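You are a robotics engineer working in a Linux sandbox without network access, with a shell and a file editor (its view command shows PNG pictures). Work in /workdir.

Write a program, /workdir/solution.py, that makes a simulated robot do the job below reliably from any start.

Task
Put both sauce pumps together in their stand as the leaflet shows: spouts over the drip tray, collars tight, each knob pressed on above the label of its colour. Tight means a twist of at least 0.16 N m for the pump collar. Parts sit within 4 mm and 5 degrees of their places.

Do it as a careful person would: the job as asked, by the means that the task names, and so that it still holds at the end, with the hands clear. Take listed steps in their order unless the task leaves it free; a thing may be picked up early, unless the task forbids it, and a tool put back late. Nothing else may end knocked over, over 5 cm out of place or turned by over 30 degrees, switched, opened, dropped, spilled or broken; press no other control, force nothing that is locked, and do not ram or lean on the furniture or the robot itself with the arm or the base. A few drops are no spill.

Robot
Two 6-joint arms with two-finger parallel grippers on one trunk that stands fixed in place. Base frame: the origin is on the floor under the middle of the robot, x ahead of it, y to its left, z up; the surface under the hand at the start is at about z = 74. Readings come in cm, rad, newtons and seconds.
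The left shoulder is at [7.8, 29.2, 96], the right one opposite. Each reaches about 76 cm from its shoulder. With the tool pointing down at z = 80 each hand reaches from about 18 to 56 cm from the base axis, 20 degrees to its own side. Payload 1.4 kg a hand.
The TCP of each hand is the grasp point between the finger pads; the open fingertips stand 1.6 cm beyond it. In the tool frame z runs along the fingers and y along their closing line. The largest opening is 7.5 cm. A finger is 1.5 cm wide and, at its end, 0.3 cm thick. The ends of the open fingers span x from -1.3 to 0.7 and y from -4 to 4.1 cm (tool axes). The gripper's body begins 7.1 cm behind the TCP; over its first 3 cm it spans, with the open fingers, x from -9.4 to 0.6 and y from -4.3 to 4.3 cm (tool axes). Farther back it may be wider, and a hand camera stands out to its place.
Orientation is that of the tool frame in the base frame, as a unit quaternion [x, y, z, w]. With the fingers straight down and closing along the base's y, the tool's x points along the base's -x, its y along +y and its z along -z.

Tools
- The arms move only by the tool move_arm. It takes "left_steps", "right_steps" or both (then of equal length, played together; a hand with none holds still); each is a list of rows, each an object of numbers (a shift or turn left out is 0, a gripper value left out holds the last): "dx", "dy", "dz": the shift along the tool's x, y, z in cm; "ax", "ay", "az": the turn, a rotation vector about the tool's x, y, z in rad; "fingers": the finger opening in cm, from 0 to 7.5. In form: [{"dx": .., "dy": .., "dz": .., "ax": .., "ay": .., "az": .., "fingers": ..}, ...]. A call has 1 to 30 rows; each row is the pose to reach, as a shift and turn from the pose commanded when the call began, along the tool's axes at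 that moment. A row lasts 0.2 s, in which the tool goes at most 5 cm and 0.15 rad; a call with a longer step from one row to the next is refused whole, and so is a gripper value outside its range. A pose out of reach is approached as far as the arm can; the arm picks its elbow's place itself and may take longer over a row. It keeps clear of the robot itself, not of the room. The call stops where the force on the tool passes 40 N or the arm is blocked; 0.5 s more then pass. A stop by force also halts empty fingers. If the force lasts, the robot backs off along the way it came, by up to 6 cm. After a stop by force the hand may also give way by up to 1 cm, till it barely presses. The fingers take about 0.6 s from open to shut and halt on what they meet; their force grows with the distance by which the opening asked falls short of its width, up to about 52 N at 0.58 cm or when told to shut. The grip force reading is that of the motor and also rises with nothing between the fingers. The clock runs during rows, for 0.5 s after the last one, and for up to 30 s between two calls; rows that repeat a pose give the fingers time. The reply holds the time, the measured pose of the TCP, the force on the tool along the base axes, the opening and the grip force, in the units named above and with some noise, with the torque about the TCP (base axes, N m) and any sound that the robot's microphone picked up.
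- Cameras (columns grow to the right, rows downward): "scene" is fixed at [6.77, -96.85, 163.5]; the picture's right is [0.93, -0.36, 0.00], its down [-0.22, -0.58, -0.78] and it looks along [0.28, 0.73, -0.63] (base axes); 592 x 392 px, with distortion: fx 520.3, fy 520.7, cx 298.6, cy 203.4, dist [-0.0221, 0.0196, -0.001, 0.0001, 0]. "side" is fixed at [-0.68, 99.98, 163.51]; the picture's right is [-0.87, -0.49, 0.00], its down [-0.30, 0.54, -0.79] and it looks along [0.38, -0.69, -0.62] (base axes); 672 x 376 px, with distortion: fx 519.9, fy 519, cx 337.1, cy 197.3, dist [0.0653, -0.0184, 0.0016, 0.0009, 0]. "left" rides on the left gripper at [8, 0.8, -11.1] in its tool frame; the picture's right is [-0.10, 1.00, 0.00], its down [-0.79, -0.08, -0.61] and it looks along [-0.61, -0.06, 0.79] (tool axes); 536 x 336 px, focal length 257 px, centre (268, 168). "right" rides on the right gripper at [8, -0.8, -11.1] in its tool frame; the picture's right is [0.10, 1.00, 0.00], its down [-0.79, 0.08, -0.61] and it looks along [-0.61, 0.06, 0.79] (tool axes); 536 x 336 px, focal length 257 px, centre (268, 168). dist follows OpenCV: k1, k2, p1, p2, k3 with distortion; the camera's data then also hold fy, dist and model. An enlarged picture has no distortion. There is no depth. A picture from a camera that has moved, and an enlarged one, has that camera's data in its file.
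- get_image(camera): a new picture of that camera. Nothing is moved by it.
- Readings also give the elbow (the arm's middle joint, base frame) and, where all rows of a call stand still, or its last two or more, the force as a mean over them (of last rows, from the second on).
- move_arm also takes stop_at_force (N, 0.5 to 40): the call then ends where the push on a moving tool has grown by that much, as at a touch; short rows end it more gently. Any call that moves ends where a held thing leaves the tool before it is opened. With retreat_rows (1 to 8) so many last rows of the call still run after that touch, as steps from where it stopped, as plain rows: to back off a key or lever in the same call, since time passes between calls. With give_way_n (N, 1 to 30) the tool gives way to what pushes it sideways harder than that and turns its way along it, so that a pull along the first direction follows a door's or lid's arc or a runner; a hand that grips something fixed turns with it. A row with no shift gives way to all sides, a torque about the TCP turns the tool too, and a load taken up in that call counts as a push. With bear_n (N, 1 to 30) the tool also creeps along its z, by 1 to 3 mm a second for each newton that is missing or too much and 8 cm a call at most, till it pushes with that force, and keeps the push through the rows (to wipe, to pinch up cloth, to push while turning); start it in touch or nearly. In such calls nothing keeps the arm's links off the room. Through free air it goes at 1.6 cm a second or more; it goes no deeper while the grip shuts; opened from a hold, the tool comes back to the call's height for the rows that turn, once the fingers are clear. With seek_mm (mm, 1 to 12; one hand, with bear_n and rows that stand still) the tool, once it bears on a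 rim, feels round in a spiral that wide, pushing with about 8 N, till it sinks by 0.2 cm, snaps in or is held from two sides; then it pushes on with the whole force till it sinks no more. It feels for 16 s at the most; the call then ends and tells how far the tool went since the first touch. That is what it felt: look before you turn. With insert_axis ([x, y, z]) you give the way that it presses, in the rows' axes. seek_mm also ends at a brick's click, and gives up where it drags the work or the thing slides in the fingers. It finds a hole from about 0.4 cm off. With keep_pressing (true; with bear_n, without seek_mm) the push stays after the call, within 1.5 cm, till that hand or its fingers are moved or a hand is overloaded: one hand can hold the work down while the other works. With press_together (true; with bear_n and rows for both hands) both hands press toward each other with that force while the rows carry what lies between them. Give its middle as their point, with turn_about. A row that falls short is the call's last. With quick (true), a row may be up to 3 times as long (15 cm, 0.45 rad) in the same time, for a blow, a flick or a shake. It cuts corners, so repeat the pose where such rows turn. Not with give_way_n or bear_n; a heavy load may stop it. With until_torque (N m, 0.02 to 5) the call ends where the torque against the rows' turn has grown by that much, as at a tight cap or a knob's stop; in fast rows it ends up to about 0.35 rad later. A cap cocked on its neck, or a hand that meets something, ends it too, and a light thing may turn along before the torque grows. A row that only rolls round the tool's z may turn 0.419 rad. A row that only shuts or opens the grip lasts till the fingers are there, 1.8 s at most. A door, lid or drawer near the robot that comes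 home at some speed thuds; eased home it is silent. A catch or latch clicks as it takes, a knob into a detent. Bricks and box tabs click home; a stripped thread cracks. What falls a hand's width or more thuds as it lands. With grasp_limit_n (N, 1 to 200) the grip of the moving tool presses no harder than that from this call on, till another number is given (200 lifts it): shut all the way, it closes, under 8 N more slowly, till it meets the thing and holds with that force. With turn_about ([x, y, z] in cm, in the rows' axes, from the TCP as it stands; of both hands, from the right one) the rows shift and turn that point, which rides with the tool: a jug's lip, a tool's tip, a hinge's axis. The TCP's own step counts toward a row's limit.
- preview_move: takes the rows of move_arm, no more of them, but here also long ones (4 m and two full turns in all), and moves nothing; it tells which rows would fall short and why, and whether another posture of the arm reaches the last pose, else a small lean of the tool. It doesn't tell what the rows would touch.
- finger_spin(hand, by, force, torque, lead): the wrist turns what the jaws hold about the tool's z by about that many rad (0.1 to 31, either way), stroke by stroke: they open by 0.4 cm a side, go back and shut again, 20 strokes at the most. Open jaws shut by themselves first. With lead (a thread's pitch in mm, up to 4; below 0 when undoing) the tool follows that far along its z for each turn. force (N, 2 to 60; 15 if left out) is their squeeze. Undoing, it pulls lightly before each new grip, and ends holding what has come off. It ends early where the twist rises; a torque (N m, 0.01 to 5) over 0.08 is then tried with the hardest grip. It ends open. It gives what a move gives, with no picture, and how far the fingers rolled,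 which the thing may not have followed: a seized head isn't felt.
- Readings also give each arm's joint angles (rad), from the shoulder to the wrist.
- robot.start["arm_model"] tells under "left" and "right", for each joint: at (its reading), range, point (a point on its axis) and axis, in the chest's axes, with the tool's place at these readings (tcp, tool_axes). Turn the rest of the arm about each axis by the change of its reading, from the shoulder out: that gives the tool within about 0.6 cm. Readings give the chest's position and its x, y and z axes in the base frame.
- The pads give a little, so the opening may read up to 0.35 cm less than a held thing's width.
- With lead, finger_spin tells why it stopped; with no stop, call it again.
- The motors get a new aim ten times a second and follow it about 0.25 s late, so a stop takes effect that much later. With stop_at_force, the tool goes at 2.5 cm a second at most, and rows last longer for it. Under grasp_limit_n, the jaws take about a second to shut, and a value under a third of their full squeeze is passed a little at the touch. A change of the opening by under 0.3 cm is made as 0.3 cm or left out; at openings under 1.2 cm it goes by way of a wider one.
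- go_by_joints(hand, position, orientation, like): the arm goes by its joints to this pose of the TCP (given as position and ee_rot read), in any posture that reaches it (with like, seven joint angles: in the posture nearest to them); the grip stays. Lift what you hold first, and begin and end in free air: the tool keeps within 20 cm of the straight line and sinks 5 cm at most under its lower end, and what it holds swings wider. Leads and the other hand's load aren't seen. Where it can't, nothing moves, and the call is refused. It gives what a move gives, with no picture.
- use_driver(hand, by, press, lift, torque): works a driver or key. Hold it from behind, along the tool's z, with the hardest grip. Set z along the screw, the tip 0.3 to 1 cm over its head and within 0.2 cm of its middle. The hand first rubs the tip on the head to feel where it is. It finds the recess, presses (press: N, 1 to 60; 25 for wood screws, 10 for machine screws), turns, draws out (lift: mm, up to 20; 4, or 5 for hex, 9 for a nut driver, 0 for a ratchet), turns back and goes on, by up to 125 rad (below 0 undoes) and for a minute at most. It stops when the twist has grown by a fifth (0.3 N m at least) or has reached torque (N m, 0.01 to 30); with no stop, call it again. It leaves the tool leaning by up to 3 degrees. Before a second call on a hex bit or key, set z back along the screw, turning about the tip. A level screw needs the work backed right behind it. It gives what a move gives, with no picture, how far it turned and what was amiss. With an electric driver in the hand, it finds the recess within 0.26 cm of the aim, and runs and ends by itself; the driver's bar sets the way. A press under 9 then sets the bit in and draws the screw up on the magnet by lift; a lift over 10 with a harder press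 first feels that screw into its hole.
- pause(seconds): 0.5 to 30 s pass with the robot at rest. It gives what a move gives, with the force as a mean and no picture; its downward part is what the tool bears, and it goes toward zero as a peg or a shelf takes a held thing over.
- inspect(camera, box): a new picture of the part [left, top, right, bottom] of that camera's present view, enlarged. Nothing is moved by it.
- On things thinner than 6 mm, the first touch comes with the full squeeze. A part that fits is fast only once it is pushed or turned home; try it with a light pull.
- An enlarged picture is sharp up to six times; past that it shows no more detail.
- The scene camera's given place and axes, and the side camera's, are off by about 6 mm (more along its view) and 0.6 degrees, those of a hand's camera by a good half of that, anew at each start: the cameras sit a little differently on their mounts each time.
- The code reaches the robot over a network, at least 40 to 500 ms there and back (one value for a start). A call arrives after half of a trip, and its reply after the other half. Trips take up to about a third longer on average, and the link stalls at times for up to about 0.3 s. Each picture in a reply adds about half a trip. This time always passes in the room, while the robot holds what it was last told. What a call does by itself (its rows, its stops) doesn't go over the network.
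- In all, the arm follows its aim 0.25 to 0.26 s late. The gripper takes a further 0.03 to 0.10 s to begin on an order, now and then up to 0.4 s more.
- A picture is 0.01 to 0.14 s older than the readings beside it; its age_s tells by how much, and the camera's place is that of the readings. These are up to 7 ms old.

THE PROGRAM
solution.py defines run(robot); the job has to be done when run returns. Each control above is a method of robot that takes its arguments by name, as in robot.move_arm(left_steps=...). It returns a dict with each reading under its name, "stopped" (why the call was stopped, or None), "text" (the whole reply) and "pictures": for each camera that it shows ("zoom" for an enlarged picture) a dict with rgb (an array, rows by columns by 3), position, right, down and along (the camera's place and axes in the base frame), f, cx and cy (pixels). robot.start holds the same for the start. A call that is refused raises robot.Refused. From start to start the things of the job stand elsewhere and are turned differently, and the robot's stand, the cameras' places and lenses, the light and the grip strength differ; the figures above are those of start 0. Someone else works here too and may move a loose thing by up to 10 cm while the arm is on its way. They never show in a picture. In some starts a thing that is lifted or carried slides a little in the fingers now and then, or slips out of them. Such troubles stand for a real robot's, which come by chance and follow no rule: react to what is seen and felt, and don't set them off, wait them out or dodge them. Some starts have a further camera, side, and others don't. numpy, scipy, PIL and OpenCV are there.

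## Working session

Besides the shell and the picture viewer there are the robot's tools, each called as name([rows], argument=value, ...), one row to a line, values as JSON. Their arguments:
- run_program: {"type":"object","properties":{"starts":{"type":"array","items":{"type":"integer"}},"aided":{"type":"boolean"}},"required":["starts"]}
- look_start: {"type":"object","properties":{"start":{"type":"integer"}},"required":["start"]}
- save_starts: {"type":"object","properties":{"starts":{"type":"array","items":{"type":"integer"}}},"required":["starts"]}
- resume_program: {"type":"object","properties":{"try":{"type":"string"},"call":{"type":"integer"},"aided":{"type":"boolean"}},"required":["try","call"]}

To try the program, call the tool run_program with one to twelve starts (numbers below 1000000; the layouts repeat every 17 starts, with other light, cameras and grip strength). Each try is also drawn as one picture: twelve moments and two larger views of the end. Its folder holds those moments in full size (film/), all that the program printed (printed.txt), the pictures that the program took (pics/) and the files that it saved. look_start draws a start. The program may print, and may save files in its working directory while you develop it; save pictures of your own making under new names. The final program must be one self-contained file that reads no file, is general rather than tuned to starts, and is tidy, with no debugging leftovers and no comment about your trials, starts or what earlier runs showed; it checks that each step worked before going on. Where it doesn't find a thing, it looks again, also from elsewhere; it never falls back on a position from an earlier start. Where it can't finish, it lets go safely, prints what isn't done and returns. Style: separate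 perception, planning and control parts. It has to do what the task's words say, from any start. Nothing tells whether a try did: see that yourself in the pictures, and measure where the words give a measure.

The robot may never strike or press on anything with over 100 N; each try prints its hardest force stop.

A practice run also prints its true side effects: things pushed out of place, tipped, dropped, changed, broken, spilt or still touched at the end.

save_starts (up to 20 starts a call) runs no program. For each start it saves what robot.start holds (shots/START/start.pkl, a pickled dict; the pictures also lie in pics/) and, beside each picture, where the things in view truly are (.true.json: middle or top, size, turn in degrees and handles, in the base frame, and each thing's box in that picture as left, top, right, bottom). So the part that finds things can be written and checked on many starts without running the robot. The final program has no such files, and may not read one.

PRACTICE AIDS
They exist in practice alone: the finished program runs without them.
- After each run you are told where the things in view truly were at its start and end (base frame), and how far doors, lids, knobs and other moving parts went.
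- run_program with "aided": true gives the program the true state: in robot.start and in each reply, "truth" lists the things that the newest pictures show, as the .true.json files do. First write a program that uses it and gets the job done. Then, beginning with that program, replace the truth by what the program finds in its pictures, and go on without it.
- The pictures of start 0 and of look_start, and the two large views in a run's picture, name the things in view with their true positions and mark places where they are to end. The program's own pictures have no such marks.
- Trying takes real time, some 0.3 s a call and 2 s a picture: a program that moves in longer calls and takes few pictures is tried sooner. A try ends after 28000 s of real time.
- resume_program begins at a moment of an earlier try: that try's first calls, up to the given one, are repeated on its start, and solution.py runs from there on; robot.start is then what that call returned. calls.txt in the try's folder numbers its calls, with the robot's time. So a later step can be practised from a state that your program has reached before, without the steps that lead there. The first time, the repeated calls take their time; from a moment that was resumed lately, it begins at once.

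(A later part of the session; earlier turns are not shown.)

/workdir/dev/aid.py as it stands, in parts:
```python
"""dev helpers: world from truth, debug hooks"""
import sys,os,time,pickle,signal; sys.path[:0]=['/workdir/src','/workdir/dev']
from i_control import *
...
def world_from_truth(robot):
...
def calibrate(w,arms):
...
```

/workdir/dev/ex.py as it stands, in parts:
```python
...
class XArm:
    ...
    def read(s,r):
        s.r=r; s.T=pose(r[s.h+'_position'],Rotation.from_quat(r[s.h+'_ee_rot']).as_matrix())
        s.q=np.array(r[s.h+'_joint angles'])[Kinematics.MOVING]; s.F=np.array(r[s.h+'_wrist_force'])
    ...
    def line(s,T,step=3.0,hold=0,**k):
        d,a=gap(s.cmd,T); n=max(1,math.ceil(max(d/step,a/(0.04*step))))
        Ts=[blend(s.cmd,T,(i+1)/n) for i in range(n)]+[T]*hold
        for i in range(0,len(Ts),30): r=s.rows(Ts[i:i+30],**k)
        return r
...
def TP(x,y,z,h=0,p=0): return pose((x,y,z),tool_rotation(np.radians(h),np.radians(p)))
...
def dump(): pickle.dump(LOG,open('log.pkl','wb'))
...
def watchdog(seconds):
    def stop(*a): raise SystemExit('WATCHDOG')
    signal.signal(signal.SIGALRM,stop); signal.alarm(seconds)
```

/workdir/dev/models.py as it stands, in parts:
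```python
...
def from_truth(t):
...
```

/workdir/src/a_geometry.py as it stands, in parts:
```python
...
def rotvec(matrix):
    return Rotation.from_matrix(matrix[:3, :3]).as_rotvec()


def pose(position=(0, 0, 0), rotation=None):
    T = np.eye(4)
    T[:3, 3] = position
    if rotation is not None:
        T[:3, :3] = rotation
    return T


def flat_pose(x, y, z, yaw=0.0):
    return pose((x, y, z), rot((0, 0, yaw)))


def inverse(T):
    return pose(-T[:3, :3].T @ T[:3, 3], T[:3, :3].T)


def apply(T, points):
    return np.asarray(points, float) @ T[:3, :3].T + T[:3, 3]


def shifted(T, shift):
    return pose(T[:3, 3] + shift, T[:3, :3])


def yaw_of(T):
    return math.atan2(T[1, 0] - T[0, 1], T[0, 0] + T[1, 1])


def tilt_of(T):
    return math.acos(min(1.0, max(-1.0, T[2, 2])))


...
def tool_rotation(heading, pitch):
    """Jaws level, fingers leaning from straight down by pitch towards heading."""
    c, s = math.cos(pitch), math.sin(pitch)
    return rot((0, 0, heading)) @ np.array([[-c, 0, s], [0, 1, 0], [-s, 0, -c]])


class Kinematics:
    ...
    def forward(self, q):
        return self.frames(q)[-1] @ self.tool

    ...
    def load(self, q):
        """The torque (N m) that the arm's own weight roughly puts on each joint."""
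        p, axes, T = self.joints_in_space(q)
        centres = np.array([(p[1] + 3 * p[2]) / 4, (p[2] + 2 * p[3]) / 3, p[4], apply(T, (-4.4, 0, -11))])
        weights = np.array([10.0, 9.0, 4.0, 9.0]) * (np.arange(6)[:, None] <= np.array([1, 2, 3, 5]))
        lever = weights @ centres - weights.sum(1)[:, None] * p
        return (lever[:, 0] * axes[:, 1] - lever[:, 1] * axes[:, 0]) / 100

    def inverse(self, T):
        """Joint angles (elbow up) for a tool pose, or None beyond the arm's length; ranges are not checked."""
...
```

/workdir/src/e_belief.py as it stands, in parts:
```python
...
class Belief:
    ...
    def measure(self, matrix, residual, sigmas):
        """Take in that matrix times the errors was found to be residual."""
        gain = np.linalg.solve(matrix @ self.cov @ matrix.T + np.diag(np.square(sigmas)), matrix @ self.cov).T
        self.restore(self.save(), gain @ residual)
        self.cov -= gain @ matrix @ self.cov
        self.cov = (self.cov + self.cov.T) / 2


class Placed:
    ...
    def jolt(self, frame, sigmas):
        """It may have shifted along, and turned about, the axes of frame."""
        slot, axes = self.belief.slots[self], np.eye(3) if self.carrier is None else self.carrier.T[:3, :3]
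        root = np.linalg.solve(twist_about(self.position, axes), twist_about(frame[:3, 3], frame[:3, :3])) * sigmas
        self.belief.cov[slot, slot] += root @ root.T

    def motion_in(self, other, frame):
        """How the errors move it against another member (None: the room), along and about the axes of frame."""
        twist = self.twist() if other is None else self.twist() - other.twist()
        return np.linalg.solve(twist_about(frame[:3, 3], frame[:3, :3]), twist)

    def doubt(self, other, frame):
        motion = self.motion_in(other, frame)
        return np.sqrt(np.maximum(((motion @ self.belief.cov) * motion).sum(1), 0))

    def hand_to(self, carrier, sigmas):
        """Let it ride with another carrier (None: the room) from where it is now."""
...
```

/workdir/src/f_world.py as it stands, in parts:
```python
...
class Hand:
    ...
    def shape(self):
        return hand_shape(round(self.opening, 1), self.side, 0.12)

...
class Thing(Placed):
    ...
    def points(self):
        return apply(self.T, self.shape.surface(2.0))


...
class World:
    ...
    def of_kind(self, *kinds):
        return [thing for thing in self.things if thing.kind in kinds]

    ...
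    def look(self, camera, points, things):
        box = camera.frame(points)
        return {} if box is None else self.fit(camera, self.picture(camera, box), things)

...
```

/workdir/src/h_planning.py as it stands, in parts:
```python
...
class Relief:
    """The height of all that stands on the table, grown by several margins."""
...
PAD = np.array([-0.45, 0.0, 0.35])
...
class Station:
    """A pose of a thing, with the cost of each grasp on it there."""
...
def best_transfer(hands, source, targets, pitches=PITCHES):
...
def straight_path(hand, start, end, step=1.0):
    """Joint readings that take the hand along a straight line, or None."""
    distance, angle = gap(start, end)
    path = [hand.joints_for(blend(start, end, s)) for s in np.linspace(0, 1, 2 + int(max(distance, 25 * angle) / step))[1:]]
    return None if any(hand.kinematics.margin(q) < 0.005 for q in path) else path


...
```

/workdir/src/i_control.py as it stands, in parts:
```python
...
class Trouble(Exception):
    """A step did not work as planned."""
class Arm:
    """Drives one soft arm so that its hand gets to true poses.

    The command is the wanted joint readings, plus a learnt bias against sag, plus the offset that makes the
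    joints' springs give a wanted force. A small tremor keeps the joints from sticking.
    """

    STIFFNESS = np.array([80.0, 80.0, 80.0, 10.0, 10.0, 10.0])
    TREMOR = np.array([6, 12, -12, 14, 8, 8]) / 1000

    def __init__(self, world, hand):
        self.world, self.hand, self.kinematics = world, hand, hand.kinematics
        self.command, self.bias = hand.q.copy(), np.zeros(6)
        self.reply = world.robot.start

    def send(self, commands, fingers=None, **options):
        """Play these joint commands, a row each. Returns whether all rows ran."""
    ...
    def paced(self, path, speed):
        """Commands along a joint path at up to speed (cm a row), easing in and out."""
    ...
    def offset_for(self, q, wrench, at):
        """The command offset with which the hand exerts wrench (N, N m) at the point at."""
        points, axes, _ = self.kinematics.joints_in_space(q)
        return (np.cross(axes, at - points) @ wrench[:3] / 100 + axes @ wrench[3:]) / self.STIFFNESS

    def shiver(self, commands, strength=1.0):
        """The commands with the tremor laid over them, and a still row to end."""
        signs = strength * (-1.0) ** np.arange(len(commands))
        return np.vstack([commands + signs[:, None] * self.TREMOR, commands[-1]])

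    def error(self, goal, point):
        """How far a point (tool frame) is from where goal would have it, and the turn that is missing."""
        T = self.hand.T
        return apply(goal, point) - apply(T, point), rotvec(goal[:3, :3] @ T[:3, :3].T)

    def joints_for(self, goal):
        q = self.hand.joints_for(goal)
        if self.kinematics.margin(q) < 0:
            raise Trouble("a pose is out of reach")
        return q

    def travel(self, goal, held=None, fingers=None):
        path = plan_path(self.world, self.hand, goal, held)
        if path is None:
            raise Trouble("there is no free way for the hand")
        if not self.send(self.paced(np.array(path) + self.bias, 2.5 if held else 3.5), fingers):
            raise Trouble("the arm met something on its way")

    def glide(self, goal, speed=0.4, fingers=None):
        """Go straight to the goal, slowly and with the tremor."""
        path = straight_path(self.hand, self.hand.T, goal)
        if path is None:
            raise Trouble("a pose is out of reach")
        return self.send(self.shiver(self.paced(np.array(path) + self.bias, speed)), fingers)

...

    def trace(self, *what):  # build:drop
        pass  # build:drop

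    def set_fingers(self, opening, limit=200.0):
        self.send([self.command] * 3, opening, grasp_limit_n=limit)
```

```bash
cd /workdir; cat $(ls -d runs/* | tail -1)/printed.txt
```

```text
  v1 scene x1.0 s0.69 u2.0  jar68 lid82 barr73 plun77 jar75 lid75 barr53 tray62 coll67 knob73 coll75 knob72 rack67
  v2 side x1.0 s0.73 u2.0  jar77 lid76 barr68 plun90 jar45 lid64 barr59 plun87 tray71 coll73 knob65 coll75 knob72 rack79
  v3 scene x3.6 s0.91 u0.8  stan91
stand [56.52  1.54 74.  ]
  v4 left x1.7 s0.93 u1.9  fing93
  v5 left x1.0 s0.78 u2.9  jar80 lid67 barr70 plun88 jar81 lid80 barr64 plun88 tray77 coll78 knob91 coll81 rack90 stan73
  v6 right x1.7 s0.94 u1.1  fing94
  v7 right x1.0 s0.72 u1.8  jar65 lid58 jar78 plun91 tray73 coll68 knob76 coll69 knob72 rack78 stan77
cal there is no free way for the hand
  v8 left x1.0 s0.87 u2.6  jar94 lid66 jar82 lid73 stan91
  v9 left x1.0 s0.85 u2.3  jar81 lid80 stan93
  v10 left x1.0 s0.80 u3.7  jar76 lid76 barr62 plun92 jar80 barr72 tray84 coll79 knob82 coll77 knob84 rack92 stan89
cal there is no free way for the hand
  v11 right x1.0 s0.77 u2.6  jar78 lid61 jar86 lid75 rack79 stan75
  v12 right x1.0 s0.78 u2.2  jar78 lid66 stan95
  v13 right x1.0 s0.70 u1.7  barr62 plun71 jar67 lid69 barr70 plun70 tray64 coll71 knob85 coll79 knob83 rack68 stan64
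[0.29 0.84 0.33 2.44 1.12 0.59] [ 1.04 -0.01  0.  ] [ 0.17 -0.42  0.11]
[ 0.38  0.21  0.07  0.69  1.46 -0.22] [ 0.11  0.08 -0.04] [-0.   -0.16  0.29]
stand [56.51  1.5  74.  ] 12.915959119796753
[np.float64(5.0), np.float64(1.4), np.float64(2.1), np.float64(0.7), np.float64(0.4), np.float64(1.0), np.float64(0.9), np.float64(0.4)] [ 0.37  4.21 -1.95  2.71 -0.19  1.2 ]
   down [-1.06 -1.73 -4.85]
    [np.float64(3.2), np.float64(1.6), np.float64(0.7), np.float64(0.8)]
[np.float64(4.4), np.float64(2.5), np.float64(2.0), np.float64(1.1), np.float64(1.0), np.float64(2.1), np.float64(1.3), np.float64(2.1)] [ 1.52 -4.03 -0.67  2.77 -1.03  1.39]
   down [ 0.19 -0.48 -7.14]
    [np.float64(3.6), np.float64(2.6), np.float64(2.3), np.float64(0.4)]
[np.float64(7.4), np.float64(5.4), np.float64(1.5), np.float64(0.6), np.float64(1.4), np.float64(1.0), np.float64(1.1), np.float64(1.4)] [-1.4  -8.58 -3.35  0.76  0.87  3.76]
   down [ -2.87  -0.03 -12.26]
    [np.float64(6.8), np.float64(4.4), np.float64(1.9), np.float64(0.7)]
[np.float64(1.3), np.float64(1.1), np.float64(1.0), np.float64(0.4), np.float64(0.5), np.float64(0.5), np.float64(0.5), np.float64(0.6)] [ 0.58 -1.27 -2.32  4.9   0.94 -0.25]
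   down [ 0.26 -0.05 -5.78]
    [np.float64(2.9), np.float64(2.9), np.float64(0.9), np.float64(1.4)]
[np.float64(5.3), np.float64(4.3), np.float64(1.8), np.float64(1.5), np.float64(0.6), np.float64(0.8), np.float64(0.6), np.float64(0.6)] [ -1.41 -10.36   0.22  -0.22  -1.73   0.49]
   down [-1.81 -0.25 -9.74]
    [np.float64(5.2), np.float64(4.4), np.float64(1.3), np.float64(0.9)]
[np.float64(1.2), np.float64(1.4), np.float64(0.5), np.float64(0.8), np.float64(1.8), np.float64(1.4), np.float64(1.2), np.float64(1.3)] [ 0.69 -2.07 -4.55  1.97 -0.29  1.3 ]
   down [-1.74 -1.04 -8.32]
    [np.float64(4.6), np.float64(1.8), np.float64(1.5), np.float64(1.5)]
[np.float64(4.5), np.float64(4.7), np.float64(2.2), np.float64(1.3), np.float64(1.9), np.float64(1.7), np.float64(1.6), np.float64(0.8)] [ 0.68 -8.04 -2.86  3.49 -1.15  1.46]
   down [ -0.95  -1.22 -11.04]
    [np.float64(5.7), np.float64(5.1), np.float64(1.5), np.float64(0.9)]
[np.float64(8.7), np.float64(6.4), np.float64(0.9), np.float64(1.1), np.float64(0.9), np.float64(1.0), np.float64(0.8), np.float64(1.4)] [ 0.79  1.49 -7.16  4.67 -0.83  1.05]
   down [-1.   -1.56 -5.66]
    [np.float64(3.4), np.float64(2.6), np.float64(1.2), np.float64(1.1)]
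[np.float64(3.5), np.float64(1.0), np.float64(1.1), np.float64(0.8), np.float64(0.9), np.float64(1.1), np.float64(0.5), np.float64(1.6)] [-1.07  1.71 -3.89  6.39 -2.07  1.88]
   down [-0.87  0.12 -7.29]
    [np.float64(3.7), np.float64(1.8), np.float64(0.6), np.float64(0.6)]
[np.float64(5.0), np.float64(2.1), np.float64(0.6), np.float64(0.8), np.float64(0.9), np.float64(0.8), np.float64(1.5), np.float64(1.4)] [-1.29  2.3   1.18 -2.87 -1.26  1.85]
   down [-1.   -0.15 -4.24]
    [np.float64(2.3), np.float64(1.8), np.float64(1.1), np.float64(1.1)]
86.11163997650146
```

```bash
cd /workdir; cat > solution.py <<'E'
import sys; sys.path.insert(0,'/workdir/dev')
from ex import *
def run(robot):
    watchdog(550)
    A=[XArm(robot,'right'),XArm(robot,'left')]; rng=np.random.default_rng(0); out=[]
    A[0].line(TP(56,-22,96,15,45)); A[1].line(TP(50,26,100,-10,30))
    Q0=[a.K.inverse(a.cmd) for a in A]
    def play(tag,seq,**info):
        steps={}
        for a,q0,s in zip(A,Q0,seq):
            rows=[]
            for d in s:
                T=a.K.forward(q0+d/1000); D=inverse(a.cmd)@T; rows.append(dict(zip(('dx','dy','dz','ax','ay','az'),map(float,[*D[:3,3],*rotvec(D)]))))
            steps[a.h+'_steps']=rows; a.cmd=T
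        r=robot.move_arm(**steps)
        for a in A: a.read(r)
        out.append(dict(tag=tag,seq=np.array(seq),q=np.array([1000*(a.q-q0) for a,q0 in zip(A,Q0)]),**info))
    Z=np.zeros((2,1,6))
    for n in (1,3,8,20):
        for rep in range(6):
            s=rng.choice([-1,1],(2,1,6)); play('back',-45*s*np.array([.5,1,1])[:,None]*[.6,1,1,1,1,1])
            e=rng.uniform(-2,2,(2,1,6)); play('A',e-45*s*np.linspace(1,0,n+1)[1:,None]*[.6,1,1,1,1,1],s=s,n=n)
            if n==8 and rep<2:
                for k in range(1,13): play('B',e+s*2.5*k*np.array([.5,1,1,1,1,1]),s=s)
                for k in range(11,-12,-1): play('B',e+s*2.5*k*np.array([.5,1,1,1,1,1]),s=s)
                play('back',Z)
    base=np.array([6,13,13,14,8,8.])
    for half in (1,2):
      for amp in (1,1.5,2,3):
        for decay in (0,1):
          for rep in range(5):
            e=rng.uniform(-8,8,(2,1,6)); n=8 if half==1 else 6; env=np.linspace(1,.3 if decay else 1,n)*(-1)**np.arange(n); env=np.r_[.5*env[0],np.repeat(env,half),0]
            sg=np.array([1,1,-1,1,1,1.]); play('C',e+amp*env[:,None]*base*sg,half=half,amp=amp,decay=decay)
    pickle.dump(out,open('id.pkl','wb'))
E
```

```text
(no output)
```

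run_program(starts=[0], aided=true)

```text
start 0: the program crashed; ended at 18 s after 14 calls; force stops 0; side effects: none; picture: runs/014_start0/film.png
truly, at the start (base frame, cm): sauce jar middle [51.1, 17.2, 78.0], turned -96.0 degrees; pump lid middle [58.8, 34.0, 76.8], turned -5.0 degrees; pump barrel middle [38.3, 44.0, 79.0], turned -165.0 degrees; pump plunger middle [40.5, 31.2, 81.1], turned -90.0 degrees; sauce jar middle [50.1, -18.0, 78.0], turned -85.0 degrees; pump lid middle [69.8, -31.9, 76.8], turned 120.0 degrees; pump barrel middle [33.7, 26.4, 79.0], turned -94.0 degrees; pump plunger middle [40.5, 20.2, 81.1], turned -90.0 degrees; drip tray middle [35.2, 4.0, 74.9], turned -96.0 degrees; pump collar middle [39.3, -21.9, 75.4], turned 99.0 degrees; red pump knob middle [40.6, -28.7, 75.5], turned -77.0 degrees; pump collar middle [34.8, -14.4, 75.4], turned 107.0 degrees; yellow pump knob middle [32.8, -31.2, 75.5], turned -146.0 degrees
truly, at the end (base frame, cm): sauce jar middle [51.1, 17.2, 78.0], turned -96.0 degrees; pump lid middle [58.8, 34.0, 76.8], turned -5.0 degrees; pump barrel middle [38.3, 44.0, 79.0], turned -165.0 degrees; pump plunger middle [40.5, 31.2, 81.1], turned -90.0 degrees; sauce jar middle [50.1, -18.0, 78.0], turned -85.0 degrees; pump lid middle [69.8, -31.9, 76.8], turned 120.0 degrees; pump barrel middle [33.7, 26.4, 79.0], turned -94.0 degrees; pump plunger middle [40.5, 20.2, 81.1], turned -90.0 degrees; drip tray middle [35.2, 4.0, 74.9], turned -96.0 degrees; pump collar middle [39.3, -21.9, 75.4], turned 99.0 degrees; red pump knob middle [40.6, -28.7, 75.5], turned -77.0 degrees; pump collar middle [34.8, -14.4, 75.4], turned 107.0 degrees; yellow pump knob middle [32.8, -31.2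, 75.5], turned -146.0 degrees; herb dip pot middle [49.5, 47.5, 75.1], turned -80.0 degrees; sauce pump leaflet middle [78.7, -0.2, 87.3], turned -84.0 degrees; chilli dip pot middle [60.5, 47.5, 75.1], turned -105.0 degrees
Traceback (most recent call last):
  File "solution.py", line 22, in run
    e=rng.uniform(-2,2,(2,1,6)); play('A',e-45*s*np.linspace(1,0,n+1)[1:,None]*[.6,1,1,1,1,1],s=s,n=n)
                                 ~~~~^^^^^^^^^^^^^^^^^^^^^^^^^^^^^^^^^^^^^^^^^^^^^^^^^^^^^^^^^^^^^^^^^
  File "solution.py", line 15, in play
    r=robot.move_arm(**steps)
Refused: row 1 steps farther than a row can; nothing moved
```

```bash
cd /workdir; cat > dev/idv.py <<'E'
import pickle,sys,glob,numpy as np
np.set_printoptions(precision=1,suppress=True,linewidth=220)
O=pickle.load(open(sorted(glob.glob('/workdir/runs/*/id.pkl'))[-1],'rb'))
for n in (1,3,8,20):
    E=[o for o in O if o['tag']=='A' and o['n']==n]; lag=np.array([o['seq'][:,-1]-o['q'] for o in E]); s=np.array([o['s'][:,0] for o in E]); print('A',n,(lag*s).mean(0).ravel(),(lag*s).std(0).ravel())
E=[o for o in O if o['tag']=='A']; lag=np.array([o['seq'][:,-1]-o['q'] for o in E]); s=np.array([o['s'][:,0] for o in E])
for a in (0,1):
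  for j in range(6): print(a,j,'+',lag[s[:,a,j]>0,a,j],'-',lag[s[:,a,j]<0,a,j])
E=[o for o in O if o['tag']=='B'][:35]
for j in range(6): print('B',j,np.array([(o['q'][0,j])*o['s'][0,0,j] for o in E]).round().astype(int))
for half in (1,2):
  for amp in (1,1.5,2,3):
    for decay in (0,1):
        lag=np.array([o['seq'][:,-1]-o['q'] for o in O if o['tag']=='C' and (o['half'],o['amp'],o['decay'])==(half,amp,decay)]); print(half,amp,decay,lag.mean(0).ravel(),np.sqrt(lag.var(0,ddof=1).mean(0)))
E
python dev/idv.py
```

```text
Traceback (most recent call last):
  File "/workdir/dev/idv.py", line 3, in <module>
    O=pickle.load(open(sorted(glob.glob('/workdir/runs/*/id.pkl'))[-1],'rb'))
                       ~~~~~~~~~~~~~~~~~~~~~~~~~~~~~~~~~~~~~~~~~~~^^^^
IndexError: list index out of range
```

```bash
cd /workdir; python - <<'E'
s=open('solution.py').read()
s=s.replace("        steps={}\n","""        steps={}; seq=np.array(seq); prev=last[0]; new=[]
        for k in range(seq.shape[1]):
            g=[gap(a.K.forward(q0+p/1000),a.K.forward(q0+d/1000)) for a,q0,p,d in zip(A,Q0,prev,seq[:,k])]; m=1+int(max(max(d/4.8,t/.145) for d,t in g))
            new+=[prev+(seq[:,k]-prev)*(i+1)/m for i in range(m)]; prev=seq[:,k]
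        seq=np.stack(new,1)[:,:30]; last[0]=seq[:,-1]
""").replace("    def play","    last=[np.zeros((2,6))]\n    def play")
open('solution.py','w').write(s)
E
```

```text
(no output)
```

run_program(starts=[0], aided=true)

```text
start 0: the program ran to its end; ended at 417 s after 202 calls; force stops 0; side effects: none; picture: runs/015_start0/film.png
truly, at the start (base frame, cm): sauce jar middle [51.1, 17.2, 78.0], turned -96.0 degrees; pump lid middle [58.8, 34.0, 76.8], turned -5.0 degrees; pump barrel middle [38.3, 44.0, 79.0], turned -165.0 degrees; pump plunger middle [40.5, 31.2, 81.1], turned -90.0 degrees; sauce jar middle [50.1, -18.0, 78.0], turned -85.0 degrees; pump lid middle [69.8, -31.9, 76.8], turned 120.0 degrees; pump barrel middle [33.7, 26.4, 79.0], turned -94.0 degrees; pump plunger middle [40.5, 20.2, 81.1], turned -90.0 degrees; drip tray middle [35.2, 4.0, 74.9], turned -96.0 degrees; pump collar middle [39.3, -21.9, 75.4], turned 99.0 degrees; red pump knob middle [40.6, -28.7, 75.5], turned -77.0 degrees; pump collar middle [34.8, -14.4, 75.4], turned 107.0 degrees; yellow pump knob middle [32.8, -31.2, 75.5], turned -146.0 degrees
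truly, at the end (base frame, cm): sauce jar middle [51.1, 17.2, 78.0], turned -96.0 degrees; pump lid middle [58.8, 34.0, 76.8], turned -5.0 degrees; pump barrel middle [38.3, 44.0, 79.0], turned -165.0 degrees; pump plunger middle [40.5, 31.2, 81.1], turned -90.0 degrees; sauce jar middle [50.1, -18.0, 78.0], turned -85.0 degrees; pump lid middle [69.8, -31.9, 76.8], turned 120.0 degrees; pump barrel middle [33.7, 26.4, 79.0], turned -94.0 degrees; pump plunger middle [40.5, 20.2, 81.1], turned -90.0 degrees; drip tray middle [35.2, 4.0, 74.9], turned -96.0 degrees; pump collar middle [39.3, -21.9, 75.4], turned 99.0 degrees; red pump knob middle [40.6, -28.7, 75.5], turned -77.0 degrees; pump collar middle [34.8, -14.4, 75.4], turned 107.0 degrees; yellow pump knob middle [32.8, -31.2, 75.5], turned -146.0 degrees; herb dip pot middle [49.5, 47.5, 75.1], turned -80.0 degrees; chilli dip pot middle [60.5, 47.5, 75.1], turned -105.0 degrees; sauce pump leaflet middle [78.7, -0.2, 87.3], turned -84.0 degrees
```

```bash
cd /workdir; python dev/idv.py
```

```text
A 1 [ 6.5 17.   9.1 13.   5.1  6.2  4.9 19.1 15.2  8.2  9.8  6.1] [2.7 2.7 9.8 5.3 2.5 2.8 2.8 4.9 2.6 4.7 2.3 3.4]
A 3 [ 6.1 15.3 10.2 11.9  7.6  6.5  4.6 13.1  8.3 10.6  8.4  6.1] [2.7 3.8 5.6 3.8 3.  2.  2.  5.5 7.5 6.6 2.8 1.7]
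A 8 [ 6.3 14.5 12.4  9.8  8.6  6.2  4.2 12.6  8.9  8.8  8.8  7.5] [1.9 1.7 6.6 3.9 4.3 2.  1.6 3.5 3.6 3.1 3.2 1.9]
A 20 [ 5.2 11.6  7.6  8.5  8.9  6.7  3.9 17.1  8.7  6.8  7.8  6.5] [2.7 1.8 8.5 5.9 2.5 1.8 1.7 3.8 8.5 7.1 2.8 4.2]
0 0 + [11.   8.2  2.2  4.6  9.6  8.2  3.9  4.9  7.4  6.3  9.6  4.9 10.   7.   4.7] - [-6.9 -5.  -5.6 -2.2 -7.9 -3.7 -6.  -1.6 -2.8]
0 1 + [16.5 15.5  8.9 12.3 16.  13.9 13.8 13.3 16.  12.4  9.4 12.6 12.4  8.9 13.7 12.5] - [-20.8 -14.  -14.6 -20.5 -19.3 -19.9 -15.3 -17.5]
0 2 + [18.7 -4.9  2.9  1.1  9.2  7.8  4.4 -2.  -5.8  9.1 -1.2] - [-16.5 -20.4  -8.3  -9.2 -22.1 -15.  -13.3 -13.3 -16.6 -18.1  -9.4 -16.6 -17.4]
0 3 + [21.3  9.7 19.  11.   4.4 16.7 13.  10.7  9.  12.6 15.3 13.4 15.2 13.4] - [-11.5  -7.3  -8.9 -13.6 -12.9  -8.7  -2.5  -3.2  -6.4   0.7]
0 4 + [ 7.3  3.1 11.2  4.4 11.9  6.1 12.1 14.1  8.8 10.5  6.  13.4  7.2] - [ -0.6  -7.1  -6.9  -5.7  -7.5  -4.6  -6.6  -6.7 -10.8  -1.1  -7.5]
0 5 + [ 5.4  4.2  8.6  6.6  9.   5.7 10.1] - [ -6.1  -3.5  -5.4  -4.9 -12.2  -7.6  -3.3  -8.   -7.1  -5.7  -3.2  -8.1  -4.8  -6.6  -4.5  -5.4  -7.8]
1 0 + [4.2 9.6 5.2 5.7 3.6 7.6 4.5 3.4 5.  4.8 2.5] - [-4.7 -0.4 -6.5 -3.9 -4.6 -1.1 -2.5 -3.7 -3.5 -7.4 -6.6 -1.8 -2.5]
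1 1 + [12.8 12.7  2.5 11.4 10.3  7.7 10.9 10.3 14.1] - [-21.8 -18.4 -25.6 -23.  -13.3 -15.5 -15.7 -20.4 -15.3 -12.6 -18.5 -18.7 -21.  -20.9 -17.6]
1 2 + [15.4 15.8 17.1  2.2  6.5 21.7  3.   5.1  7.6  4.5 10.2  9.1] - [-18.8 -13.2 -10.6 -14.8  -1.5  -9.5 -13.3 -13.5 -12.8  -6.1   7.1 -21.3]
1 3 + [11.2 11.4  4.5  0.2  7.7 12.8  8.9 14.8  1.4 12.3  7.  13.3 -6.8 16. ] - [-14.1 -21.3  -4.7  -7.2  -4.6  -8.6  -5.3 -10.9  -9.6  -5.6]
1 4 + [ 5.5 11.1 11.6  8.8 10.4  8.6  5.7  9.1 12.4  8.6  6.7  7.1  9.4] - [-12.5  -9.5  -3.9  -9.9  -5.8  -6.7 -15.4 -12.6  -6.7  -8.   -3.3]
1 5 + [8.  9.1 1.7 4.6 6.4 5.5 3.8 5.1 5.9 3.8 1.1] - [-10.9  -2.5  -9.2  -5.1  -6.6 -10.   -6.2  -7.9  -9.8 -14.3  -8.8  -5.5  -5.7]
B 0 [-5 -4 -4 -2  0  0  2  3  5  7  7  7  9  7  7  3  5  5  5  7  3  2  2  2  2  0  0  0 -4 -4 -7 -9 -9 -9 -9]
B 1 [ -9  -8  -2   3   8   6   8   8  13  13  13  17  17  17  15  15  15  17  15  15  15  12  12  12  10   8   8   5   1  -2  -4  -6 -11 -13 -14]
B 2 [ -5  -4  -2   7  14  14  14  14  21  19  19  19  19  21  19  19  19  12  12  10   8   2   2   2   2   2   2  -2  -7 -11 -12 -14 -18 -18 -19]
B 3 [ -9  -6  -4  -4  -4   3   4   4   3  25  24  25  25  25  25  18  18  20  20  20  20  17   8   3   3  -4  -4  -4  -4  -4 -15 -16 -16 -18 -18]
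B 4 [ -6  -3  -3   2   4   6  13  13  14  20  18  23  21  21  21  20  20  18  20  18  16  13  11   9   9   1   1   1  -3  -3 -10 -13 -13 -15 -15]
B 5 [ -5   1   2   4   4  11  15  15  16  20  20  25  25  23  23  22  22  22  20  18  15  13  13   9   9  -1  -1  -1  -6  -6 -11 -15 -17 -20 -20]
1 1 0 [ 3.9  2.3 -7.9  2.9  2.9  2.3 -0.5 -1.1 -5.4  3.8 -3.  -0.8] [1.8 3.2 2.  2.1 2.5 1.2]
1 1 1 [ 3.7 -0.8 -4.9  1.9  1.9  0.1 -1.6 -1.6 -2.6 -0.4 -0.9 -2.7] [1.3 3.5 2.5 2.7 2.8 1.1]
1 1.5 0 [  2.2   1.1 -12.7  10.9   2.3   3.9   0.3   1.1  -6.6   3.9   0.2   1.1] [1.9 2.4 3.8 4.3 1.1 1.9]
1 1.5 1 [ 3.2 -4.  -7.3  5.3  1.2  1.  -0.1 -2.5 -3.3  1.2 -2.6 -1.4] [1.2 3.2 1.4 2.1 1.5 1.8]
1 2 0 [  2.7   0.9 -11.1  11.1   3.6   3.8   0.5  -0.3  -7.2   5.7   1.9   2.1] [1.3 1.7 2.7 3.6 1.4 2. ]
1 2 1 [ 2.8 -3.9 -5.7  2.7  2.7  2.1 -0.9 -4.1 -3.6  1.4 -1.9 -0.9] [1.2 1.9 2.9 3.8 2.3 1.5]
1 3 0 [  3.8   7.8 -18.   12.3   4.6   6.    1.3   8.4 -18.5  14.7   2.5   3.5] [2.  3.7 4.8 2.1 3.7 1.7]
1 3 1 [ 2.1 -1.1 -7.1  2.   2.4  2.1  0.4 -1.1 -7.2  2.9 -0.9 -0.5] [1.2 2.4 3.7 2.3 1.8 0.9]
2 1 0 [  1.9  -1.4 -10.3   7.5   1.7   2.6   0.8  -0.3  -7.8   6.6  -0.    1.8] [1.6 2.2 4.7 4.2 2.3 2.5]
2 1 1 [ 2.8 -2.5 -9.2  3.7  2.8  2.2  0.6 -4.4 -7.1  5.5 -0.5 -1.1] [1.2 3.3 2.9 3.3 1.7 1.1]
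2 1.5 0 [  3.7   1.5 -13.   12.4   6.1   6.1  -0.5   1.4 -12.    8.4   0.8   2.2] [1.6 2.1 4.7 4.9 2.7 1.6]
2 1.5 1 [ 1.9 -0.9 -7.1  2.8  0.9  2.3 -0.8 -1.8 -4.2  0.1 -2.9 -2.2] [1.  2.4 4.3 3.1 1.6 1. ]
2 2 0 [  4.5   5.1 -18.6  13.5   7.2   6.4   1.8   6.3 -15.5   9.2   2.1   3. ] [1.4 3.2 3.5 4.  2.2 1.1]
2 2 1 [ 2.9  0.3 -7.   2.3  3.1  2.1  0.2  0.6 -6.2  4.3 -1.9 -1.2] [1.4 2.2 5.3 3.8 1.9 0.8]
2 3 0 [  8.2  14.6 -18.6  12.1   8.9   8.3   4.7  16.  -18.3  10.7   4.    6.5] [1.4 3.7 6.5 4.3 2.7 1.5]
2 3 1 [ 2.8 -0.5 -7.2  4.2  1.8  3.4  0.9 -1.6 -2.4  0.5  0.2  1.1] [1.9 2.5 4.5 3.9 1.6 1.9]
```

```bash
cd /workdir
python - <<'E'
s=open('src/i_control.py').read()
a=s.index("    def shiver("); b=s.index("    def error(")
s=s[:a]+'''    def shiver(self, commands, strength=1.0):
        """The commands with the tremor laid over them; it dies away at the last one."""
        sizes = np.concatenate([[0.5], np.full(len(commands) - 1, 0.9), np.linspace(1, 0.3, 7), [0]])
        commands = np.vstack([commands] + [commands[-1]] * 8)
        return commands + (sizes * (-1.0) ** np.arange(len(sizes))[::-1])[:, None] * strength * self.TREMOR

'''+s[b:]
s=s.replace("TREMOR = np.array([6, 12, -12, 14, 8, 8]) / 1000","TREMOR = np.array([9, 19, -19, 21, 12, 12]) / 1000")
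a=s.index("    def glide("); b=s.index("    def trace(")
s=s[:a]+'''    def glide(self, goal, speed=0.5, fingers=None, tremor=1.0):
        """Go straight to the goal, slowly."""
        path = straight_path(self.hand, self.hand.T, goal)
        if path is None:
            raise Trouble("a pose is out of reach")
        commands = self.paced(np.array(path) + self.bias, speed)
        return self.send(self.shiver(commands, tremor) if tremor else commands, fingers)

    def aim(self, goal, push=0.0, at=None, tremor=1.0, speed=0.4):
        """Command the goal, bearing down at the point at with push newtons."""
        q = self.joints_for(goal)
        offset = self.offset_for(q, np.array([0, 0, -push, 0, 0, 0]), at) if push else 0
        return self.send(self.shiver(self.paced([q + self.bias + offset], speed), tremor))

    def learn(self, goal, gain=0.5):
        self.bias += gain * np.clip(self.joints_for(goal) - self.hand.q, -0.02, 0.02)

    def settle(self, goal, point=(0, 0, 0), within=0.08, rounds=6):
        """Correct the command in free air until the point (tool frame) is near its place. Returns what is left."""
        for k in range(rounds + 1):
            shift, turn = self.error(goal, point)
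            miss = max(np.linalg.norm(shift * [1, 1, 0.4]), 5 * np.linalg.norm(turn))
            self.trace(k, shift, turn, miss)  # build:drop
            if miss < within or k == rounds:
                return miss
            off = np.abs(self.joints_for(goal) - self.hand.q) / self.TREMOR
            if k:
                self.learn(goal)
            self.aim(goal, tremor=np.clip(off / 0.12, 0.3, 1) if k else 1.0)

'''+s[b:]
open('src/i_control.py','w').write(s)
E
cat > src/j_skills.py <<'E'
from i_control import *  # build:drop

# ---------------------------------------------------------------- skills: taking, fitting and letting go


def parked_pose(hand, stand):
    """Out of the way, with the camera on the stand."""
    position = np.array([stand.position[0] - 30, stand.position[1] * 0.3 + 43 * hand.side, 101.0])
    toward = stand.position - position
    return pose(position, tool_rotation(math.atan2(toward[1], toward[0]) - 0.12 * hand.side, 0.45))


def around(frame, radius, low, high):
    return apply(frame, [(x, y, z) for x in (-radius, radius) for y in (-radius, radius) for z in (low, high)])


class Worker:
    def __init__(self, world):
        self.world = world
        self.arms = {hand: Arm(world, hand) for hand in world.hands.values()}

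    def log(self, *what):  # build:drop
        pass  # build:drop

    def park(self, hand):
        goal = parked_pose(hand, self.world.of_kind("stand")[0])
        if gap(goal, hand.T)[0] > 4:
            self.arms[hand].travel(goal)

    def watch(self, hand, points, things, others=True):
        """Look at the points with the hand's own camera, and with the others. Returns each thing's supports."""
        seen = {thing: [] for thing in things}
        for camera in sorted(self.world.cameras.values(), key=lambda c: c.carrier is not hand):
            if others or camera.carrier is hand:
                for thing, support in self.world.look(camera, points, things).items():
                    seen[thing].append(support)
        return seen

    def take(self, thing, hand, grasp):
        world, arm, hold = self.world, self.arms[hand], grasp.hold
        for other in self.arms:
            if other is not hand:
                self.park(other)
        rise = thing.points()[:, 2].max() - thing.position[2] - hold.tips + 2.0
        arm.travel(shifted(thing.T @ grasp.tool, rise * UP), fingers=hold.opening)
        thing.jolt(flat_pose(*thing.position), [0.1, 0.1, 0, 0, 0, 0.01 * bool(thing.shape.period)])
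        self.watch(hand, thing.points(), world.things, others=False)
        arm.settle(shifted(thing.T @ grasp.tool, rise * UP), within=0.15, rounds=3)
        arm.glide(thing.T @ grasp.tool)
        self.watch(hand, thing.points(), [thing], others=False)
        arm.settle(thing.T @ grasp.tool, within=0.1, rounds=4)
        arm.set_fingers(0)
        self.log("closed", hand.opening, arm.reply[hand.name + "_finger_force"])  # build:drop
        if not -0.4 < hand.opening - hold.width < 0.2:
            raise Trouble(f"the fingers missed the {thing.name}")
        self.attach(thing, hand, grasp)
        arm.glide(shifted(hand.T, 4 * UP), 1.0, tremor=0)

    def attach(self, thing, hand, grasp):
        """The pads have centred and squared the thing."""
        thing.hand_to(hand, np.zeros(6))
        pads = hand.T @ pose(PAD)
        thing.jolt(pads, [0.06, 0.3, 0.06, 0.05, 0.012, 0.05])
        upright = hand.T[:3, :3].T @ UP
        into = thing.value
        side = apply(into, [*grasp.hold.at, grasp.contact[2, 3]])[1]
        rows = thing.motion_in(hand, pads)
        matrix, residual = [rows[1], np.cross(into[:3, 2], [0, 1, 0]) @ rows[3:]], [-side, -into[1, 2]]
        if grasp.hold.headings:
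            matrix.append(np.cross(into[:3, 0], [0, 1, 0]) @ rows[3:])
            residual.append(-into[1, 0])
        self.world.belief.measure(np.array(matrix), np.array(residual), [0.04, 0.012, 0.015][:len(matrix)])

    def tool_for(self, thing, goal, heading):
        """The hand's pose that puts the held thing at goal; a round thing is turned for the hand's heading."""
        tool = goal @ inverse(thing.value)
        if thing.shape.period == 0:
            turn = heading - math.atan2(-tool[0, 1], tool[1, 1])
            tool = goal @ flat_pose(0, 0, 0, turn) @ inverse(thing.value)
        return tool

    def let_go(self, thing, hand, hold, support, sigmas):
        arm = self.arms[hand]
        thing.hand_to(support, np.zeros(6))
        arm.set_fingers(hold.opening)
        thing.jolt(thing.T, sigmas)
        rise = thing.points()[:, 2].max() - thing.position[2] - hold.tips + 2.0
        arm.glide(shifted(hand.T, rise * UP), 0.8)
E
cat >> dev/aid.py <<'E'
from j_skills import *
Worker.log=lambda s,*a:print('  ',*a)
TR=[]
def _trace(s,k,sh,tu,miss):
    if k==0: TR.clear()
    TR.append(round(10*float(miss),1))
Arm.trace=_trace
class Counted:
    def __init__(s,robot,n=0): s._r=robot; s.n=n; s.start=robot.start; s.Refused=robot.Refused; s.truth=robot.start.get('truth')
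    def __getattr__(s,name):
        f=getattr(s._r,name)
        def g(**k):
            s.n+=1; r=f(**k); s.truth=r.get('truth') or s.truth
            for line in r.get('text','').split('\n'):
                if line.startswith(('sound','heard')) : print('   SOUND',line)
            if r.get('stopped'): print('   STOP',r['stopped'][:90])
            return r
        return g
def save_state(worker,tag):
    w=worker.world; r=w.robot; w.robot=None
    for a in worker.arms.values(): a.reply={k:v for k,v in a.reply.items() if k!='pictures'}
    sh=[t.shape for t in w.things]
    for t in w.things: t.shape=None
    pickle.dump((worker,r.n),open(f'state_{tag}.pkl','wb')); w.robot=r
    for t,s in zip(w.things,sh): t.shape=s
    print('SAVED',tag,'call',r.n)
def load_state(robot,path):
    worker,n=pickle.load(open(path,'rb')); w=worker.world; w.robot=Counted(robot,n)
    for t in w.things: t.shape=SHAPES[t.kind]
    return worker
def check(w,t):
    c=[x for x in w.robot.truth if from_truth(x)[0]==t.kind]
    if c:
        x=min(c,key=lambda x:np.linalg.norm(from_truth(x)[1][:3,3]-t.position)); T=from_truth(x)[1]
        print('   TRUE',t.kind,T[:3,3],'yaw %.0f'%np.degrees(yaw_of(T)),'tilt',x.get('tilt'),'est',t.position,'yaw %.1f tilt %.1f'%(np.degrees(yaw_of(t.T)),np.degrees(tilt_of(t.T))))
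E
cat > dev/fit1.py <<'E'
from aid import *
def fit(W,thing,support,seats,entry,near,final=True,step=.5,depth_ok=.15,release=True):
    w=W.world; t0=time.time()
    src=Station(thing.kind,thing.T,Relief(w,[thing]),8); R=Relief(w,[thing])
    tg=[Station(thing.kind,support.T@s,R,entry+3) for s in seats]
    tr=best_transfer(w.hands.values(),src,tg)
    print('PLAN',thing.kind,tr.cost,tr.hand and (tr.hand.name,round(np.degrees(tr.pick.pitch)),round(np.degrees(yaw_of(thing.T)+tr.pick.heading)),round(np.degrees(yaw_of(tr.goal)+tr.place.heading))),round(time.time()-t0,1))
    if tr.hand is None: return False
    hand=tr.hand; arm=W.arms[hand]; seat=inverse(support.T)@tr.goal; heading=yaw_of(tr.goal)+tr.place.heading
    W.take(thing,hand,tr.pick); print('   settle',TR)
    W.watch(hand,thing.points(),[thing],others=False); check(w,thing)
    goal=lambda h:W.tool_for(thing,support.T@seat@pose((0,0,h)),heading)
    rel=lambda:(inverse(support.T@seat)@thing.T)
    arm.travel(goal(entry+2.5),thing)
    box=lambda:np.vstack([thing.points(),around(support.T@seat,thing.shape.radius*.6 if thing.shape.period else 3,entry-3,entry)])
    W.watch(hand,box(),[thing]+near,others=False)
    arm.glide(goal(entry+.8)); arm.learn(goal(entry+.8))
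    W.watch(hand,box(),[thing]+near); print('   doubt',10*thing.doubt(support,thing.T)[:3],np.degrees(thing.doubt(support,thing.T)[3:]))
    arm.settle(goal(entry+.5),thing.value[:3,3],.07); print('   settle',TR,rel()[:3,3]); check(w,thing)
    push=0; stall=0
    for k in range(40):
        h=rel()[2,3]; st=step if h>entry-.8 else 1.5
        arm.aim(goal(max(h-st,-.3)),push,thing.position); r=rel()
        print('   down',r[:3,3],np.degrees(rotvec(r))[:2],push,arm.reply[hand.name+'_wrist_force'])
        if h-r[2,3]<.1: stall+=1; push+=1.5
        else: stall=0; push=0
        if stall>=3: break
    W.watch(hand,box(),[thing]+near); print('   end',rel()[:3,3]); check(w,thing)
    W.cur=dict(thing=thing,hand=hand,seat=seat,heading=heading,support=support,hold=tr.pick.hold,grasp=tr.pick)
    if not release: return True
    arm.aim(goal(rel()[2,3]))
    W.let_go(thing,hand,tr.pick.hold,support,[.08,.08,.1,.01,.01,.01]); W.watch(hand,thing.points(),[thing]+near); r=rel(); print('   released',r[:3,3],np.degrees(rotvec(r))); check(w,thing)
    return True
E
cat > solution.py <<'E'
import sys; sys.path.insert(0,'/workdir/dev')
from fit1 import *
def run(robot):
    watchdog(900); t0=time.time(); robot=Counted(robot); VERBOSE[0]=False
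    w=world_from_truth(robot); W=Worker(w)
    calibrate(w,{h.name:a for h,a in W.arms.items()}); save_state(W,'cal'); VERBOSE[0]=True
    st=w.of_kind('stand')[0]
    fit(W,w.of_kind('tray')[0],st,[flat_pose(LEDGE_X,0,STAND_FLOOR,a) for a in (0,math.pi)],.7,[st]); save_state(W,'tray')
    for j in w.of_kind('jar'):
        s=np.sign(j.position[1]-st.position[1])
        fit(W,j,st,[flat_pose(0,s*BAY_Y,STAND_FLOOR,a) for a in (0,math.pi)],5.1,[st])
    save_state(W,'jars'); print(time.time()-t0)
E
```

```text
(no output)
```

run_program(starts=[0], aided=true)

```text
start 0: the program crashed; ended at 25 s after 19 calls; force stops 0; side effects: none; picture: runs/016_start0/film.png
truly, at the start (base frame, cm): sauce jar middle [51.1, 17.2, 78.0], turned -96.0 degrees; pump lid middle [58.8, 34.0, 76.8], turned -5.0 degrees; pump barrel middle [38.3, 44.0, 79.0], turned -165.0 degrees; pump plunger middle [40.5, 31.2, 81.1], turned -90.0 degrees; sauce jar middle [50.1, -18.0, 78.0], turned -85.0 degrees; pump lid middle [69.8, -31.9, 76.8], turned 120.0 degrees; pump barrel middle [33.7, 26.4, 79.0], turned -94.0 degrees; pump plunger middle [40.5, 20.2, 81.1], turned -90.0 degrees; drip tray middle [35.2, 4.0, 74.9], turned -96.0 degrees; pump collar middle [39.3, -21.9, 75.4], turned 99.0 degrees; red pump knob middle [40.6, -28.7, 75.5], turned -77.0 degrees; pump collar middle [34.8, -14.4, 75.4], turned 107.0 degrees; yellow pump knob middle [32.8, -31.2, 75.5], turned -146.0 degrees
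truly, at the end (base frame, cm): sauce jar middle [51.1, 17.2, 78.0], turned -96.0 degrees; pump lid middle [58.8, 34.0, 76.8], turned -5.0 degrees; pump barrel middle [38.3, 44.0, 79.0], turned -165.0 degrees; pump plunger middle [40.5, 31.2, 81.1], turned -90.0 degrees; sauce jar middle [50.1, -18.0, 78.0], turned -85.0 degrees; pump lid middle [69.8, -31.9, 76.8], turned 120.0 degrees; pump barrel middle [33.7, 26.4, 79.0], turned -94.0 degrees; pump plunger middle [40.5, 20.2, 81.1], turned -90.0 degrees; drip tray middle [35.2, 4.0, 74.9], turned -96.0 degrees; pump collar middle [39.3, -21.9, 75.4], turned 99.0 degrees; red pump knob middle [40.6, -28.7, 75.5], turned -77.0 degrees; pump collar middle [34.8, -14.4, 75.4], turned 107.0 degrees; yellow pump knob middle [32.8, -31.2, 75.5], turned -146.0 degrees; herb dip pot middle [49.5, 47.5, 75.1], turned -80.0 degrees; pizza box lid flap middle [46.5, 58.9, 74.1], turned to 0.0 degrees (shut 90.0, open 0.0); pizza box right lid wing middle [35.9, 69.7, 74.1], turned to 0.0 degrees (shut 90.0, open 0.0)
truly, parts that move: pizza box lid flap turns from 90 (shut) to 0 (open) degrees: 0 at the start, 0 to 0 on the way, 0 at the end; pizza box right lid wing turns from 90 (shut) to 0 (open) degrees: 0 at the start, 0 to 0 on the way, 0 at the end
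cal there is no free way for the hand
cal there is no free way for the hand
SAVED cal call 19
PLAN tray 2.7996748478976743 ('left', 34, -6, 0) 0.4
Traceback (most recent call last):
  File "solution.py", line 8, in run
    fit(W,w.of_kind('tray')[0],st,[flat_pose(LEDGE_X,0,STAND_FLOOR,a) for a in (0,math.pi)],.7,[st]); save_state(W,'tray')
    ~~~^^^^^^^^^^^^^^^^^^^^^^^^^^^^^^^^^^^^^^^^^^^^^^^^^^^^^^^^^^^^^^^^^^^^^^^^^^^^^^^^^^^^^^^^^^^^^
  File "/workdir/dev/fit1.py", line 10, in fit
    W.take(thing,hand,tr.pick); print('   settle',TR)
    ~~~~~~^^^^^^^^^^^^^^^^^^^^
  File "/workdir/src/j_skills.py", line 43, in take
    self.park(other)
    ~~~~~~~~~^^^^^^^
  File "/workdir/src/j_skills.py", line 28, in park
    self.arms[hand].travel(goal)
    ~~~~~~~~~~~~~~~~~~~~~~^^^^^^
  File "/workdir/src/i_control.py", line 76, in travel
    raise Trouble("there is no free way for the hand")
i_control.Trouble: there is no free way for the hand
```

```bash
cd /workdir; cat $(ls -d runs/* | tail -1)/printed.txt
```

```text
cal there is no free way for the hand
cal there is no free way for the hand
SAVED cal call 19
PLAN tray 2.7996748478976743 ('left', 34, -6, 0) 0.4
Traceback (most recent call last):
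  File "solution.py", line 8, in run
    fit(W,w.of_kind('tray')[0],st,[flat_pose(LEDGE_X,0,STAND_FLOOR,a) for a in (0,math.pi)],.7,[st]); save_state(W,'tray')
    ~~~^^^^^^^^^^^^^^^^^^^^^^^^^^^^^^^^^^^^^^^^^^^^^^^^^^^^^^^^^^^^^^^^^^^^^^^^^^^^^^^^^^^^^^^^^^^^^
  File "/workdir/dev/fit1.py", line 10, in fit
    W.take(thing,hand,tr.pick); print('   settle',TR)
    ~~~~~~^^^^^^^^^^^^^^^^^^^^
  File "/workdir/src/j_skills.py", line 43, in take
    self.park(other)
    ~~~~~~~~~^^^^^^^
  File "/workdir/src/j_skills.py", line 28, in park
    self.arms[hand].travel(goal)
    ~~~~~~~~~~~~~~~~~~~~~~^^^^^^
  File "/workdir/src/i_control.py", line 76, in travel
    raise Trouble("there is no free way for the hand")
i_control.Trouble: there is no free way for the hand
```

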